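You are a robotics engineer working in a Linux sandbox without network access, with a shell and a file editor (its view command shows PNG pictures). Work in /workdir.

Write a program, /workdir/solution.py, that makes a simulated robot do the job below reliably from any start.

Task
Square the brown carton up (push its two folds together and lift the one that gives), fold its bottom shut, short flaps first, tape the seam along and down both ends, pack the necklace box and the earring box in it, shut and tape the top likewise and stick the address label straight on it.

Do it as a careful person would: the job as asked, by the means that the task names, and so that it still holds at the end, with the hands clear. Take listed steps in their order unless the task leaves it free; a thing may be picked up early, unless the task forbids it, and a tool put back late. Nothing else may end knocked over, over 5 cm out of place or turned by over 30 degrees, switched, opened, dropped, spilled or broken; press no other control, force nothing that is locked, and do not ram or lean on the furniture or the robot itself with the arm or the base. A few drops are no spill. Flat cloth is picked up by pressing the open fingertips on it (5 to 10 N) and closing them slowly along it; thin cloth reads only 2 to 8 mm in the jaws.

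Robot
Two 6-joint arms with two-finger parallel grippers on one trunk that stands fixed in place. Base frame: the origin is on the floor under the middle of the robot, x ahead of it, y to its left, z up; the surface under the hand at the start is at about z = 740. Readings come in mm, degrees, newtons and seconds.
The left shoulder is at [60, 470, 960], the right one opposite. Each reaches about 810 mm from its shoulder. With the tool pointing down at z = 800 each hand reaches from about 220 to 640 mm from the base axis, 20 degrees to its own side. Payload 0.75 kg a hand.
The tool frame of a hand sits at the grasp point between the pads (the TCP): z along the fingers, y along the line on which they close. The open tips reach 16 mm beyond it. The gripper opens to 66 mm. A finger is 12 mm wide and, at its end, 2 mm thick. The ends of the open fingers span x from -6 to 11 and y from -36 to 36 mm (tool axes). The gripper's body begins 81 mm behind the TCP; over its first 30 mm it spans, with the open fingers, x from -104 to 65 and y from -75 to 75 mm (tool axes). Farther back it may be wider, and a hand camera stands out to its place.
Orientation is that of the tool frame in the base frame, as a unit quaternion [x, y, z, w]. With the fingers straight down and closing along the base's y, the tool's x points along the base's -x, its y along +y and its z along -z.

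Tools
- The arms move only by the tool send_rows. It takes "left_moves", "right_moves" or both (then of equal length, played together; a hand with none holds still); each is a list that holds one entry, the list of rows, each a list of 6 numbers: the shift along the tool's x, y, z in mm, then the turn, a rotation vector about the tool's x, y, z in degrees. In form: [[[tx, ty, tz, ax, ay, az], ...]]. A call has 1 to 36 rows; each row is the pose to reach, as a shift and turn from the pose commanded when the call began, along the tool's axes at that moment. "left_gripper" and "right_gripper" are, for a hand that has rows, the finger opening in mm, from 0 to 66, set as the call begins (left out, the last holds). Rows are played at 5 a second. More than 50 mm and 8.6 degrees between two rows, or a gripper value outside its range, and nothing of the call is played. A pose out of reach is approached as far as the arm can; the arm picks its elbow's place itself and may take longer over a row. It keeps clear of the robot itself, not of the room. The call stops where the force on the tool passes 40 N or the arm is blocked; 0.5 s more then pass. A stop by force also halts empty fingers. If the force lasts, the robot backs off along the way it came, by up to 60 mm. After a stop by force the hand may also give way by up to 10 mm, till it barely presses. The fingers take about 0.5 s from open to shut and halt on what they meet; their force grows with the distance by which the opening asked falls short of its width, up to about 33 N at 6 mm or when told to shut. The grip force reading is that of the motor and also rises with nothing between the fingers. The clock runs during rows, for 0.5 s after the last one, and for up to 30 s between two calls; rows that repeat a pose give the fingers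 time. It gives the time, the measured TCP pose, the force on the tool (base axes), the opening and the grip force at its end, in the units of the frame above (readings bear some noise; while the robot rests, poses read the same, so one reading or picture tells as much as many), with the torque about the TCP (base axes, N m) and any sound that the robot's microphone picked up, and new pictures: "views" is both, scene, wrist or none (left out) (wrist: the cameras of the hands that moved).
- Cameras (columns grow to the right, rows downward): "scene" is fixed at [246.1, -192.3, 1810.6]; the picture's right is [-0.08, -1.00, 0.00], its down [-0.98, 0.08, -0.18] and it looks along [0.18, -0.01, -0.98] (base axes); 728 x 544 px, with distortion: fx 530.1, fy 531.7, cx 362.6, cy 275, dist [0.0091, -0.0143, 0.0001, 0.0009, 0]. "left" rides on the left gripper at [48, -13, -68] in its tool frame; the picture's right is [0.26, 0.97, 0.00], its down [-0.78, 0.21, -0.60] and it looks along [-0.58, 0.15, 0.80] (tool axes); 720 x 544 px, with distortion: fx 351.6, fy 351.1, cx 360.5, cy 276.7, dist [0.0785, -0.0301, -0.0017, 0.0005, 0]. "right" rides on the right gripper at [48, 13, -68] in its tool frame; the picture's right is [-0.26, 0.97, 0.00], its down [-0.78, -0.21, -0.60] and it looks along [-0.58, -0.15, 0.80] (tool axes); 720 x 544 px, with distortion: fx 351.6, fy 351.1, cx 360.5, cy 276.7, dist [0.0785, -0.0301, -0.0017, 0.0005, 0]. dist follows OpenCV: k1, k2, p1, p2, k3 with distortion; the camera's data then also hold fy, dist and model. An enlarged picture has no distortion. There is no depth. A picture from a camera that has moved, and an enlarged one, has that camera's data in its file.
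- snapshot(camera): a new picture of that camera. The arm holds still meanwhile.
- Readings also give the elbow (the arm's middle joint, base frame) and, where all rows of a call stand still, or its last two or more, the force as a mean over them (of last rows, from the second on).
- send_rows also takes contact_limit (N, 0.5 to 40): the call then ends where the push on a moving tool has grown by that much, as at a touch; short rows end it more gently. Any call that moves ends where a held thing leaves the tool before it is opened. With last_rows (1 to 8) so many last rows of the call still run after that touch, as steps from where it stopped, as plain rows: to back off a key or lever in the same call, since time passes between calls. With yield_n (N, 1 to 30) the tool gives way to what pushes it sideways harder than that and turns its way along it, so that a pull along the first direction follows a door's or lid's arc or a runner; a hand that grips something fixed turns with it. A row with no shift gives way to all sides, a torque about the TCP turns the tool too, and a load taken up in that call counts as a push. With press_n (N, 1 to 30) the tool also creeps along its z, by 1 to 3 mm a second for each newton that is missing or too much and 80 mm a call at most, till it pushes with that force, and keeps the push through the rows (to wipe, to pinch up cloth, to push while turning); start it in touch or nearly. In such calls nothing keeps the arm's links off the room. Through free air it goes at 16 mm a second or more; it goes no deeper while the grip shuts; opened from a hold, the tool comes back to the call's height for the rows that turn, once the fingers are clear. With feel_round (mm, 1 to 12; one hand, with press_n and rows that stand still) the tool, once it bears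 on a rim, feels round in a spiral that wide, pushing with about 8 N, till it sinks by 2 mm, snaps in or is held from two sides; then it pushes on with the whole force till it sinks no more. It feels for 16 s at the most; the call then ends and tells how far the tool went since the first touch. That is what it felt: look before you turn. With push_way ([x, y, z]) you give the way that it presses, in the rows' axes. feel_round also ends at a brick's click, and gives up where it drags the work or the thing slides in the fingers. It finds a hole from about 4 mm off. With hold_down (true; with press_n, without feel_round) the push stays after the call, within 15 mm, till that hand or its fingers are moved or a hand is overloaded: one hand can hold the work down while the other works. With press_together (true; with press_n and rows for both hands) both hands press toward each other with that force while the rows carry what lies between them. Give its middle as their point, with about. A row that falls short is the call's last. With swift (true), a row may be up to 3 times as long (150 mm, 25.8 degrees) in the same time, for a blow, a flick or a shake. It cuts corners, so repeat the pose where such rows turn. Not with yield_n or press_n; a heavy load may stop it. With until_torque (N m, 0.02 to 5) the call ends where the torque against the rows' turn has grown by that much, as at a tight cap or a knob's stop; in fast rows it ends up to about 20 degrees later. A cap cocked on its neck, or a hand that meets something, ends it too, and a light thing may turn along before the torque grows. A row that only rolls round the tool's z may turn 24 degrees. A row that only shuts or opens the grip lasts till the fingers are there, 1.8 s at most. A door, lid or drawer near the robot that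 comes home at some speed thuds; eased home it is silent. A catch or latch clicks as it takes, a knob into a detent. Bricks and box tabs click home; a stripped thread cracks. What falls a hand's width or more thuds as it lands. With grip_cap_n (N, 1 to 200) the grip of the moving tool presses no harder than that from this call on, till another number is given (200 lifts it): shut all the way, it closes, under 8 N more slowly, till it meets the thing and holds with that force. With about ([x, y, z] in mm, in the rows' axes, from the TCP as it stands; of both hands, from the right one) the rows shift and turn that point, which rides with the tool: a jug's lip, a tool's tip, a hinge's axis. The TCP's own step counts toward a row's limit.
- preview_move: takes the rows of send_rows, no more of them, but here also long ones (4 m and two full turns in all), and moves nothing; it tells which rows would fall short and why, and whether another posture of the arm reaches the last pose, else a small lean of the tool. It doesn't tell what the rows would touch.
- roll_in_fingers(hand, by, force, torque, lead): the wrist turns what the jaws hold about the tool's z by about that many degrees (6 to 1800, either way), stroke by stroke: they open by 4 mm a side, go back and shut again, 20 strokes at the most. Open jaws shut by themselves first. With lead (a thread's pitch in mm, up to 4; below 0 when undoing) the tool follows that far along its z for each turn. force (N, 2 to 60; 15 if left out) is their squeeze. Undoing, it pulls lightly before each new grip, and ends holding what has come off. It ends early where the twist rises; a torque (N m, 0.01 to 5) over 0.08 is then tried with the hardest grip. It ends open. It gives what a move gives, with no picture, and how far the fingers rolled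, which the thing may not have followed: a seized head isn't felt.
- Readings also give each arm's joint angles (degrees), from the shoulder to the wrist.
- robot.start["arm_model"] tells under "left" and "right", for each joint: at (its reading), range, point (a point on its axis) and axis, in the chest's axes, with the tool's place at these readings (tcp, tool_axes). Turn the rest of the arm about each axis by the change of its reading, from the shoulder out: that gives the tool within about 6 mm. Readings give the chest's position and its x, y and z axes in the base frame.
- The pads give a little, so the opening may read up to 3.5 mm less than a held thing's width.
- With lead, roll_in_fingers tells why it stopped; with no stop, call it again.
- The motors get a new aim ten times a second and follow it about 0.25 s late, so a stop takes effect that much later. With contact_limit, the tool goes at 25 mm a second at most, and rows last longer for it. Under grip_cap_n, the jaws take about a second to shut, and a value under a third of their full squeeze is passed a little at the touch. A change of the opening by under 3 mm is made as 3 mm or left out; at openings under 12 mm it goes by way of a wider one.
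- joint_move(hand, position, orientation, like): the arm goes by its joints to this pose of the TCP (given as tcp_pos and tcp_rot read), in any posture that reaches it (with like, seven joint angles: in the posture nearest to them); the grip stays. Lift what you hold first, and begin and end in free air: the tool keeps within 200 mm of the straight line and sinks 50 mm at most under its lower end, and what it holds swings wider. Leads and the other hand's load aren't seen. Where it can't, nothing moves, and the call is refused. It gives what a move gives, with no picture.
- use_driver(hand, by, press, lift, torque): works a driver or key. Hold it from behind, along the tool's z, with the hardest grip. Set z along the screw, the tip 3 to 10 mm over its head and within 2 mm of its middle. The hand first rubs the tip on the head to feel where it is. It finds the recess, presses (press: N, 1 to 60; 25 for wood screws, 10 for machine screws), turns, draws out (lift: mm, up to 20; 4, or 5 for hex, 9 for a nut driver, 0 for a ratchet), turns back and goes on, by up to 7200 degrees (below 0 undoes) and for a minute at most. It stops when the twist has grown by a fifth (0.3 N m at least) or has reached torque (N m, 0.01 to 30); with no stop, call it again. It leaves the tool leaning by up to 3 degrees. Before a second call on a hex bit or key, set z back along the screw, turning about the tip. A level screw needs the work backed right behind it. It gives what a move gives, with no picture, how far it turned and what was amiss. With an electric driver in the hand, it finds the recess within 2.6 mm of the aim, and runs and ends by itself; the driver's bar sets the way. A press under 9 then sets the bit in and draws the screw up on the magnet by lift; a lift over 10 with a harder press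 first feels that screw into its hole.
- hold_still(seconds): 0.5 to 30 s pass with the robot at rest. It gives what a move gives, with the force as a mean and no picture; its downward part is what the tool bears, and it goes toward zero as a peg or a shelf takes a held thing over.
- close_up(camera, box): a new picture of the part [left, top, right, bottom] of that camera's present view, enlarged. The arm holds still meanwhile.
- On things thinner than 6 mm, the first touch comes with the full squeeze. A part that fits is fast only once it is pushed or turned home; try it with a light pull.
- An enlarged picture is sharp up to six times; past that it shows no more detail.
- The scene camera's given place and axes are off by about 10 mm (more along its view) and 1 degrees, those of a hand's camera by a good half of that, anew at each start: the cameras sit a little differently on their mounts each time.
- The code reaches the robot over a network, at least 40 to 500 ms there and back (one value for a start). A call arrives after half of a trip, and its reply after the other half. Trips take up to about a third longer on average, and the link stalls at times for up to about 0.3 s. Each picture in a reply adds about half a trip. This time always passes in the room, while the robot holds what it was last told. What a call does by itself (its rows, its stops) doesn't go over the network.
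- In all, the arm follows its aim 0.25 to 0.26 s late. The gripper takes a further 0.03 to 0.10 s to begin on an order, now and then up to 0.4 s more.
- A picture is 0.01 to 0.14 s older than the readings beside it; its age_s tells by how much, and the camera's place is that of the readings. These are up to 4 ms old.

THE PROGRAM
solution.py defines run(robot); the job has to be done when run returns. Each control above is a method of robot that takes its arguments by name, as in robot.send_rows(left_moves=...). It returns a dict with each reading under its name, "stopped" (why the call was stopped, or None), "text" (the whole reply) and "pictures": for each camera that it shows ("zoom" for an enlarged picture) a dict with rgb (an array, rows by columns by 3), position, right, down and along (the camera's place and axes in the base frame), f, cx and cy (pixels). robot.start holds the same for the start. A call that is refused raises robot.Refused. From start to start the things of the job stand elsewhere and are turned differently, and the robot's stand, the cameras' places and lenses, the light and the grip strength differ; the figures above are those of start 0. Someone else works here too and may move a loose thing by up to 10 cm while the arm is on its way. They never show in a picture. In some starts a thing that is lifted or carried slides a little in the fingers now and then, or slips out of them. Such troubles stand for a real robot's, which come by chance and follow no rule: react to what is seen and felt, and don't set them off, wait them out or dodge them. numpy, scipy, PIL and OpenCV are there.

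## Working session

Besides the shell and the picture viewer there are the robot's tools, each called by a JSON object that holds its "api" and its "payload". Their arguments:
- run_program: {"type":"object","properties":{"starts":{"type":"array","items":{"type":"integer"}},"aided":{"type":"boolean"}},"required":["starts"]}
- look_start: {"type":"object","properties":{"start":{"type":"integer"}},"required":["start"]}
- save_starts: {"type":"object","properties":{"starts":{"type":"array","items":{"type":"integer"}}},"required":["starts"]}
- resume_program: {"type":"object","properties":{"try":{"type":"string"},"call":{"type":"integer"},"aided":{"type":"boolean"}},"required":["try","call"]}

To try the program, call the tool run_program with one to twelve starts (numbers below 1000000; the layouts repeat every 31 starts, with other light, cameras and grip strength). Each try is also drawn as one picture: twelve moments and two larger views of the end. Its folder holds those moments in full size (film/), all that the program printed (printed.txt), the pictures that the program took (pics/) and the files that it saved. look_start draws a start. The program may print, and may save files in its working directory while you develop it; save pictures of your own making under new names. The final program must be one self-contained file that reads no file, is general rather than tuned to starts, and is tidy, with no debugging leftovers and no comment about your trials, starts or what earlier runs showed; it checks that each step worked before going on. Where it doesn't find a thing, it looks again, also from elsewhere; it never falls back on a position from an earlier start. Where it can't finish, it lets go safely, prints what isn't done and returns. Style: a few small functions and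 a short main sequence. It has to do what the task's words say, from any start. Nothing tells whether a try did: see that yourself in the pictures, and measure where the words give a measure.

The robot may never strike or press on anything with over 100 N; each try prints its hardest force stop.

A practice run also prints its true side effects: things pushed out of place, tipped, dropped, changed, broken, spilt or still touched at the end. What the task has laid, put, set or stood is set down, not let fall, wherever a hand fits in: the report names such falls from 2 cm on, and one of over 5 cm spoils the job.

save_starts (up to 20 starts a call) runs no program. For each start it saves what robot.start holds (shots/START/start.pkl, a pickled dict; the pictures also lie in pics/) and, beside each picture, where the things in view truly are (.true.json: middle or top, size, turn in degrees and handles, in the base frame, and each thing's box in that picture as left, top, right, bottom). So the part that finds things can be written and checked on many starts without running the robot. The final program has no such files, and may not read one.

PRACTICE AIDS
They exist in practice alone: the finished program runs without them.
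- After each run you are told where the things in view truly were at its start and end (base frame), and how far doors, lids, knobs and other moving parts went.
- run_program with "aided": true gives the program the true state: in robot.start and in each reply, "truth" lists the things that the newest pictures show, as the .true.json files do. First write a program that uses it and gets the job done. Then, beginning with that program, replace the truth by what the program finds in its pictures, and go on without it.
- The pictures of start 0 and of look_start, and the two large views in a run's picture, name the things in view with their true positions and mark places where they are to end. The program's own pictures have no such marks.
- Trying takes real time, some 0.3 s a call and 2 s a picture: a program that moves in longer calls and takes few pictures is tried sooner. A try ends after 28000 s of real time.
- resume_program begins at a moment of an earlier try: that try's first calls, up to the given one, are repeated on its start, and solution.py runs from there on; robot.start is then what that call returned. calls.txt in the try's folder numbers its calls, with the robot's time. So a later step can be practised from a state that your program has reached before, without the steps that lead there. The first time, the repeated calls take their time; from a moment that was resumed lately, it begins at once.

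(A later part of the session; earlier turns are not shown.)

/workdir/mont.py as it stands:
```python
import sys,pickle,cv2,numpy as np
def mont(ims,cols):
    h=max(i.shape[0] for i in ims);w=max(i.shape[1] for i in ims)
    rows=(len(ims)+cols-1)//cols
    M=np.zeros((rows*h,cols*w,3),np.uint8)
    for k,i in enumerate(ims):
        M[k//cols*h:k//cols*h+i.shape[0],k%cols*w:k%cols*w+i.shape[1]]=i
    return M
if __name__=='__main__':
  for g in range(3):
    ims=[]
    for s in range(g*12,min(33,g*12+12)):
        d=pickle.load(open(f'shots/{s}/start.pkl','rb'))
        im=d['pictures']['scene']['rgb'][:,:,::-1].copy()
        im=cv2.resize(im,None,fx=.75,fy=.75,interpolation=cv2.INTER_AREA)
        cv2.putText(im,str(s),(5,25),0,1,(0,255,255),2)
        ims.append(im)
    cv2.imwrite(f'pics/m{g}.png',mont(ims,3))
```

```bash
cd /workdir && W=200 ./lg 093_start12 325 456
```

```text
332 F40 l<release_gun tape g [561 -613 -7] q0.48 s0.1 l no truth
332 TROUBLE Lost('the tape gun is not seen') ['shut_and_tape:2281','put_gun_down:1964','release_gun:1919','leave:1349','_logged_measure:2479','measure:1275']
335 views 124 {'brown carton': ([328,-129,866],-44,90),'necklace box': ([412,241,755],-134,0),'earring box': ([541,213,757],-92,0)}
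335 RECOVER
340 F41 find<recover [385 -78 -42] q0.50 s3 rls err [2.3 -3.3 -0.5] yaw 1.8 flaps [90,92,90,92]/[94,-,-,90]
342 F43 find<recover tape g [567 -585 4] q0.63 s0.3 ll no truth
346 F45 search<find tape g [562 -591 1] q0.57 s0.3 l no truth
351 F47 search<find tape g [561 -617 7] q0.67 s1 rl err [-10.6 -3.9 1 ]
352 F48 find<find_item earrin [539 202 -3] q0.62 s1 s err [-2.2 -11.4 -0.9]
352 packed earring box False (array([-79.5,320.7,-108.5]),40,0)
353 F49 find<find_item neckla [412 235 -45] q0.89 s1 s err [0.1 -6.3 -0.7]
353 packed necklace box False (array([-193.9,254.9,-110.5]),-2,0)
353 SLIDE_SHUT
359 F50 e<clasp [386 -78 -44] q0.62 s2.2 rls err [3.1 -2.7 -0.5] yaw -0.4 shear 88.5/88.5 flaps [90,92,90,92]/[94,90,94,90]
371 F51 l<slide_shut [395 -86 -47] q0.47 s2.9 rls err [3.3 -1 -0.5] yaw 1.9 shear 88.5/None flaps [90,92,90,92]/[94,-,-,90]
371 BARE_ENDS
375 force right 30 J3 42 ['swing','travel']
376 taped [48 0 52.2] True view 151
376 taped [108.5 0 28 ] True view 151
378 taped [-48 0 52.2] True view 152
378 taped [-108.5 0 28 ] True view 152
378 == 4 turn the over
378 SLIDE_SHUT
385 F52 e<clasp [396 -87 -49] q0.62 s2.2 rls err [2.3 -2.5 -0.5] yaw -0.5 shear 88.5/88.5 flaps [90,92,90,92]/[94,90,94,90]
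397 F53 l<slide_shut [411 -88 -84] q0.46 s2.9 rls err [0 -2.7 -0.5] yaw 0.2 shear 88.5/None flaps [90,92,90,92]/[94,-,-,90]
397 TURN_OVER
403 F54 e<clasp [414 -85 -84] q0.50 s2.1 rls err [2.9 -0.4 -0.5] yaw 0.5 shear 88.5/88.5 flaps [90,92,90,92]/[94,90,94,90]
420 F56 l<turn_over [369 -102 -81] q0.31 s2.8 rlsrls err [30.8 -13.2 -29.5] yaw 0.7 tilt 180 flaps [90,92,90,92]/[-,-,-,1]
420 TROUBLE Lost('the is not seen') ['turn_carton:2290','turn_over:1775','leave:1349','_logged_measure:2479','measure:1275']
423 views 168 {'brown carton': ([415,-81,895],-82,180),'necklace box': ([412,241,755],-134,0),'earring box': ([541,213,757],-92,0)}
423 RECOVER
431 F58 find<recover [368 -98 -82] q0.16 s2.8 rlsrls err [29.5 -11.6 -102.8] yaw 0.2 tilt 180 shear 85.5/None flaps [0,0,3,0]/[0,-,-,1]
437 F60 search<find [398 -109 -172] q0.23 s2.8 rls err [-32.1 47.4 -102.8] yaw -89.6 tilt 180 flaps [83,92,35,50]/[-,0,-,1]
443 F62 search<find [397 -113 10] q0.17 s2.4 rls err [29.1 16.3 -26.2] yaw -88 tilt 180 shear 88.5/88.5 flaps [9,-3,0,-42]/[90,93,-,0]
450 F64 search<find [396 -87 9] q0.15 s2.8 rls err [28.8 41.5 -26.2] yaw -88.8 tilt 180 shear 88.5/88.5 flaps [12,0,0,-39]/[90,0,1,0]
450 TROUBLE Lost('the was not found') ['recover:2361','find:1304','search:1297']
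453 views 193 {'brown carton': ([415,-81,895],-82,180),'necklace box': ([412,241,755],-134,0),'earring box': ([541,213,757],-92,0)}
453 RECOVER
```

```bash
cd /workdir && cat dev/vw.py | head -70
```

```text
import sys,glob,pickle,cv2
sys.path.insert(0,'/workdir')
from mont import mont
import re,json
for f in sorted(glob.glob('/workdir/src/s[0-9]_*.py')): exec(compile(open(f).read(),f,'exec'))
np.set_printoptions(precision=1, suppress=True, linewidth=200)
def load_views(run):
    d=glob.glob(f'/workdir/runs/{run}')[0]; L=pickle.load(open(d+'/views.pkl','rb'))
    fs=sorted(glob.glob(d+'/pics/*.png'),key=lambda f:int(f.split('/')[-1].split('_')[0]))
    fs=[f for f in fs if not f.split('/')[-1].startswith('000')][-len(L):] if len(L) else []
    out=[]
    for f,s in zip(fs,L):
        v=View.__new__(View); vars(v).update(s); v.file=f; v.rgb=np.ascontiguousarray(cv2.imread(f)[...,::-1]); out.append(v)
        j=json.load(open(f[:-4]+'.json')) if not hasattr(v,'lens') else None
        if j is None: v.K=np.array([[v.focal[0],0,v.middle[0]],[0,v.focal[1],v.middle[1]],Z])
        else: v.lens=np.array(j.get('dist',np.zeros(5)),float)
        v.rgb=cv2.undistort(v.rgb,v.K,v.lens)
        assert f.endswith(('zoom' if v.zoom else v.camera)+'.png'),(f,v.camera)
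    return out
def draw(v,lines=(),dots=None,sc=1,gain=1,text=None,col=(255,255,0)):
    im=cv2.convertScaleAbs(cv2.resize(v.rgb[...,::-1],None,fx=sc,fy=sc,interpolation=cv2.INTER_AREA if sc<1 else cv2.INTER_CUBIC),alpha=gain)
    for L in lines:
        uv=(v.pixels(np.array(L,float))+.5)*sc-.5
        if np.abs(uv).max()<5e3: cv2.polylines(im,[np.round(uv*8).astype(np.int32)],False,col,1,cv2.LINE_AA,3)
    if dots is not None:
        for u in np.round((v.pixels(dots)+.5)*sc-.5).astype(int): cv2.circle(im,tuple(int(x) for x in u),1,col,-1)
    if text is not None: cv2.putText(im,str(text),(4,16),0,.55,(0,255,255),2)
    return im
def save(ims,cols): cv2.imwrite('/workdir/pics/a.png',mont(ims,cols))
def all_truth(views):
    T={}
    for v in views: T.update(v.truth)
    return T
def over(v,thing,sc=1,crop=True,gain=1,pad=15):
    pts,kinds,w=thing.sketch().marks(v,thing.place); P=pts[kinds<DIRECTIONS]
    im=cv2.convertScaleAbs(cv2.resize(v.rgb[...,::-1],None,fx=sc,fy=sc,interpolation=cv2.INTER_AREA if sc<1 else cv2.INTER_CUBIC),alpha=gain)
    uv=np.round((v.pixels(P)+.5)*sc-.5).astype(int); ok=(uv>=0).all(1)&(uv<im.shape[1::-1]).all(1)
    for u in uv[ok]: cv2.rectangle(im,(int(u[0]),int(u[1])),(int(u[0])+1,int(u[1])+1),(255,255,0),-1)
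    if crop and ok.any(): lo=np.maximum(uv[ok].min(0)-pad,0); hi=uv[ok].max(0)+pad; im=im[lo[1]:hi[1],lo[0]:hi[0]]
    return im
def tile(ims,width=1500):
    rows=[[]]
    for im in ims:
        if sum(i.shape[1]+4 for i in rows[-1])+im.shape[1]>width and rows[-1]: rows.append([])
        rows[-1].append(im)
    out=np.zeros((sum(max(i.shape[0] for i in r)+4 for r in rows),max(sum(i.shape[1]+4 for i in r) for r in rows),3),np.uint8); y=0
    for r in rows:
        x=0
        for i in r: out[y:y+i.shape[0],x:x+i.shape[1]]=i; x+=i.shape[1]+4
        y+=max(i.shape[0] for i in r)+4
    cv2.imwrite('/workdir/pics/a.png',out)
def thaw(o):
    if isinstance(o, dict) and '__c' in o:
        c = globals()[o['__c']]; n = c.__new__(c); vars(n).update(thaw(o['v'])); return n
    if isinstance(o, dict): return {k: thaw(v) for k, v in o.items()}
    if isinstance(o, list): return [thaw(v) for v in o]
    return o
_V={}
def get_fit(run,k):
    if run not in _V: _V.clear(); _V[run]=load_views(run),pickle.load(open(f'/workdir/runs/{run}/fits.pkl','rb'))
    V,F=_V[run]; idx,g,r,reach,turn,who=F[k]
    return [V[i] for i in idx if i>=0],thaw(g),thaw(r)
def show_fit(run,ks,sc=.7,thing=None,width=1500):
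    ims=[]
    for k in ks:
        vs,g,r=get_fit(run,k); ims+=[over(v,thing or r,sc,gain=1.2) for v in vs]
    tile(ims,width)
```

```bash
cd /workdir; wc -l src/*; ls
```

```text
    16 src/dv_b1.py
    28 src/dv_hooks.py
   131 src/dv_run.py
    20 src/dv_survey.py
   204 src/s1_geometry.py
   214 src/s2_robot.py
   205 src/s3_room.py
   132 src/s4_calib.py
   210 src/s5_vision.py
   231 src/s6_things.py
   155 src/s7_senses.py
   524 src/s8_a_carton.py
   354 src/s8_b_tape.py
   163 src/s9_main.py
  2587 total
__pycache__
dev
lg
mk
mkr
mks
mont.py
out
pics
runs
shots
show
solution.py
src
src_089
src_090
src_091
src_092
src_093
start0
summ.py
```

```bash
cd /workdir; cat src/s7_senses.py src/s9_main.py
```

```text
# ---------------------------------------------------------------- knowing where things are

WATCH = {hand: postures(hand, *eye_pose(hand, np.array([215, 410 * s - 25, 1240]), (430, -70, 860), 0, 21))[0]
         for hand, s in SIDE.items()}
ITEMS = [Item('necklace box', (120, 50, 30), 'teal'), Item('earring box', (70, 50, 34), 'pink')]
SURROUNDINGS = [PLATFORM, span((175, -900, 640), (1100, 1100, TABLE)), span((745, -900, TABLE), (1100, 1100, 860))]


def table_edges(views):
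    """x of the wooden table's front edge and y of its left edge: the last lines along which it gets much brighter."""
    def step(ahead, along, point):
        grid = np.array([[point(a, b) for b in along] for a in ahead], float)
        changes = []
        for view in views:
            colour = np.log(view.sample(grid) + 15.)
            colour[view.sample(grid, (~covered(view)).astype(np.uint8)) == 0] = np.nan
            changes.append(colour[4:] - colour[:-4])
        changes = np.ma.masked_invalid(np.concatenate(changes, 1))
        change = np.ma.median(changes, 1).filled(0) @ [2, 0, -1] * ramp(changes.count(1).min(1), 0, 25)
        return ahead[np.flatnonzero(change >= max(.15, change.max() * .45)).max(initial=0)]

    front = step(range(172, 380, 3), range(-450, 150, 8), lambda x, y: (x, y, TABLE))
    return front, step(range(460, 150, -3), range(front + 20, 800, 6), lambda y, x: (x, y, TABLE))


class Job:
    """The robot and what it knows of the things round it."""

    def __init__(self, robot):
        self.bot, self.things, self.fixed, self.packed, self.retries = Bot(robot), {}, list(SURROUNDINGS), set(), 0
        self.gun_home = self.label = None

    @property
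    def carton(self):
        return self.things['carton']

    def room(self, *without):
        return self.fixed + [box for name, thing in self.things.items() if name not in without for box in thing.boxes()]

    def withdraw(self, hands=SIDE):
        """Take those of the hands that are free to where they watch the work."""
        for arm in map(self.bot.arms.get, hands):
            if not arm.busy and not arm.held and np.abs(arm.goal - WATCH[arm.hand]).max() > 2:
                travel(self.bot, arm.hand, WATCH[arm.hand], self.room())

    def evidence(self, views, thing):
        top = skin(thing.boxes(), 1e3)[:, 2].max()
        hiding = [box for name, near in self.things.items() for box in near.boxes()
                  if name != thing.name and box.centre[2] > top + 10]
        hiding += [box.moved(*arm.pose) for arm in self.bot.arms.values() for box in arm.cargo() if arm.held.name != thing.name]
        return [Evidence(view, hiding) for view in views]

    def look_at(self, thing):
        """Evidence from enlarged pictures of all cameras that have the thing in view."""
        corners, views = skin(thing.boxes(), 1e3), []
        margin = max(30, 125 - thing.half[0])
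        region = np.vstack([corners + [x, y, 0] for x in (-margin, margin) for y in (-margin, margin)])
        for camera, view in self.bot.whole_views.items():
            if camera in SIDE:
                if isinstance(self.bot.arms[camera].held, Gun) and not isinstance(thing, Gun):
                    continue
                (p, R), (offset, mount), view = self.bot.arms[camera].pose, camera_mount(camera), copy.copy(view)
                view.eye = p + R @ offset, R @ mount
            pixels = view.pixels(skin(thing.boxes(), 30))
            if ((pixels > 0) & (pixels < view.size)).all(1).mean() > .2:
                views.append(self.bot.view(camera, view.box_round(region)))
        return self.evidence(views, thing)

    def measure(self, *guesses):
        """Look for a thing round its guessed places and shapes, and keep the one that fits best."""
        for _ in range(3):
            evidences = self.look_at(guesses[0])
            thing = best_fit(evidences, guesses, 110, 35)
            if norm(thing.place[:2] - guesses[0].place[:2]) < 30:
                break
            guesses = [thing]
        quality, seen = judge(evidences, thing.sketch(), thing.place)
        if quality < .33 or seen < .4:
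            raise Lost(f'the {thing.name} is not seen')
        self.things[thing.name] = thing
        return thing

    def peer(self, hand, target, places):
        """Turn a hand's camera on the target from the first of the places that it reaches well."""
        options = {(rank, roll): [eye_pose(hand, place, target, roll)] for rank, place in enumerate(places) for roll in range(-150, 181, 30)}
        travel(self.bot, hand, Plan(hand, options, 66, self.room(), cost=lambda rank, _: rank * 5).joints[0], self.room(), 66)

    def search(self, *guesses, reach=200, turn=180):
        """Look for a thing all over the table; failing that, with each free hand from nearer by."""
        self.withdraw()
        views, target = [self.bot.view(camera) for camera in ('scene', *SIDE)], guesses[0].centre
        free = [hand for hand, arm in self.bot.arms.items() if not arm.busy and not arm.held]
        for hand in [None] + sorted(free, key=lambda hand: norm(shoulder(hand) - target)):
            with suppress(Lost, NoWay):
                if hand:
                    self.withdraw()
                    home = unit((shoulder(hand) - target) * [1, 1, 0])
                    self.peer(hand, target, [np.r_[(target + home * back)[:2], 1150] for back in range(60, 400, 60)])
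                    views += [self.bot.view(hand), self.bot.view()]
                return self.measure(best_fit(self.evidence(views, guesses[0]), guesses, reach, turn))
        raise Lost(f'the {guesses[0].name} was not found')

    def find(self, thing):
        """Look for a thing that may have moved or fallen."""
        try:
            return self.measure(*thing.variants())
        except Lost:
            return self.search(*thing.variants(), reach=300)

    def survey(self):
        self.withdraw()
        self.front, self.left_edge = table_edges([self.bot.view(camera) for camera in ('scene', *SIDE)])
        self.fixed.append(span((175, self.left_edge + 50, TABLE), (1100, 1100, 830)))
        self.search(Feeder().placed((570, self.left_edge - 170, 0)), turn=75)
        self.search(Gun().placed((490, -480, 0)), turn=60)
        for item in ITEMS:
            self.search(item.placed((self.front + 160, self.left_edge - 170, 0)), turn=90)
        self.search(Carton().resting().placed((470, -200, -90)))


def best_fit(evidences, guesses, reach, turn):
    return max((fit(evidences, guess, reach, turn) for guess in guesses), key=lambda thing: score(evidences, thing))


def engage(job, name, planner):
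    """Take hands to the starts of their plans for a thing and look again. Gives the thing and the plans, fitted to it."""
    for _ in range(3):
        before = job.things[name]
        plans = planner(before)
        job.withdraw([hand for hand in SIDE if all(plan.hand != hand for plan in plans)])
        for plan in plans:
            travel(job.bot, plan.hand, plan.joints[0], job.room(), plan.opening)
        now = job.measure(before)
        if norm(now.place[:2] - before.place[:2]) < 12 and abs(wrap(now.yaw - before.yaw)) < 4:
            turn = rz(now.yaw - before.yaw)
            for plan in plans:
                plan.poses = [(now.centre + turn @ (p - before.centre), turn @ R, *load) for p, R, *load in plan.poses]
            return now, *plans
    raise Trouble(f'the {name} does not keep still')


def push_flaps(job, plans):
    job.bot.follow({plan.hand: plan.poses[1:] for plan in plans}, speed=8)
    if any(norm(arm.aim[0] - arm.pose[0]) > 20 for arm in job.bot.arms.values()):
        raise Trouble('a flap does not give way')


def leave(job, hands, *expected, height=70):
    """Take the hands away and see what has become of the thing."""
    rise(job.bot, hands, height)
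    job.things[expected[0].name] = expected[0]
    job.withdraw()
    return job.measure(*expected)


# ---------------------------------------------------------------- the job

def until(job, done, action, *arguments, tries=3):
    """Repeat an action till its result is seen."""
    for _ in range(tries):
        if done():
            return
        action(job, *arguments)
    if not done():
        raise Trouble(f'{action.__name__.replace("_", " ")} did not work')


def get_ready(job):
    for hand in SIDE:
        job.bot.jump(hand)
    job.things.clear()
    job.leaflet = calibrate(job.bot, 50 * job.retries)
    job.fixed.append(job.leaflet)
    job.survey()


def make_room(job):
    choose_places(job)
    clear_the_way(job)


def bring_carton(job, place):
    until(job, lambda: not job.carton.lying, stand_up)
    within = (15, 5) if job.retries else (30, 9)
    until(job, lambda: near(job.carton, place, *within), carry if job.carton.upper[3] < 30 else slide_shut, place)


def square_carton(job):
    if job.carton.shear < 20:
        until(job, lambda: near(job.carton, job.squaring_place, 18, 7), drag_flat)
    until(job, lambda: abs(job.carton.shear - 90) < 12, square_up)


def shut_and_tape(job, place):
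    bring_carton(job, place)
    if min(job.carton.upper[1::2]) < 30:
        until(job, lambda: min(job.carton.upper[::2]) > 50, fold_short_flaps)
        for side in SHORT_FLAPS:
            crimp(job, side)
            until(job, lambda: job.carton.upper[side] > 80, crimp, side)
    bare = bare_ends(job)
    if 1 in bare:
        tape_far_half(job)
    if -1 in bare:
        tape_near_half(job)
    if bare:
        put_gun_down(job)
        job.measure(job.carton)
        if bare_ends(job):
            raise Trouble('a part of the seam has no tape')


def turn_carton(job):
    if not job.carton.lying and not job.carton.lower[0]:
        bring_carton(job, job.turning_place)
    until(job, lambda: job.carton.lower[0], turn_over)


def pack_boxes(job):
    for item, side in zip(ITEMS, (1, -1)):
        if item.name not in job.packed:
            bring_carton(job, job.top_place)
            until(job, lambda: max(job.carton.upper[1::2]) < -7, spread_long_flaps)
            pack_item(job, item.name, side)


def shut_top(job):
    job.gun_rest = job.gun_home
    shut_and_tape(job, job.top_place)


def put_gun_back(job):
    until(job, lambda: not job.things['tape gun'].upside_down, flip_gun)
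    bring_gun(job, job.gun_rest.place)


def stick_label(job):
    if not job.label:
        if not job.bot.left.held:
            bring_carton(job, job.top_place)
            peel_label(job)
        lay_label(job)
    press_label(job)


STEPS = [('find the things', get_ready), ('make room', make_room), ('square the carton up', square_carton),
         ('fold and tape the bottom', lambda job: shut_and_tape(job, job.bottom_place)),
         ('turn the carton over', turn_carton), ('pack the two boxes', pack_boxes),
         ('fold and tape the top', shut_top), ('put the tape gun back', put_gun_back), ('stick the label on', stick_label)]


def let_go(job):
    """End all pressing and take the hands away. What they carry stays in them."""
    bot = job.bot
    for hand, arm in bot.arms.items():
        bot.jump(hand)
        if arm.held and arm.opening < 15 and not isinstance(arm.held, Label):
            job.things[arm.held.name], arm.held = arm.held.moved(*arm.pose).variants()[0], None
        arm.busy = False
        if not arm.held and 1 < arm.opening < 60:
            with suppress(Trouble):
                bot.grip(hand, min(66, arm.opening + 35))
    for hand, arm in bot.arms.items():
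        if isinstance(arm.held, Gun):
            park_gun(job)
        elif np.abs(arm.goal - WATCH[hand]).max() > 5:
            with suppress(Trouble):
                bot.go(hand, shifted(arm.aim, -25 * arm.aim[1][:, 2] * (not arm.held)), speed=8)
            with suppress(Trouble):
                rise(bot, [hand], 120 if arm.held else 70)
    job.withdraw()


def put_down(job):
    """Lay down the tape gun or a box that a hand still carries."""
    if job.bot.right.held:
        put_gun_down(job)
    if isinstance(job.bot.left.held, Item):
        set_item_down(job)


def recover(job):
    """After a mishap, free the hands and find everything again."""
    let_go(job)
    for name in ('carton', 'tape gun'):
        if name in job.things:
            job.find(job.things[name])
    for item in [thing for thing in job.things.values() if isinstance(thing, Item)]:
        find_item(job, item)
    put_down(job)
    if job.gun_home:
        put_gun_back(job)


def attempt(job, step, most=6):
    for job.retries in range(most):
        try:
            if job.retries:
                recover(job)
            return step(job)
        except Trouble as trouble:
            if job.retries == most - 1:
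                raise
            print(f'Trying again: {trouble}.')


def run(robot):
    job = Job(robot)
    for done, (_, step) in enumerate(STEPS):
        try:
            attempt(job, step)
        except Exception as trouble:
            for action in (let_go, put_down):
                with suppress(Trouble):
                    action(job)
            print(f'Stopped: {trouble}. Not done: {", ".join(what for what, _ in STEPS[done:])}.')
            return
    print('The carton is packed, taped and labelled.')
```

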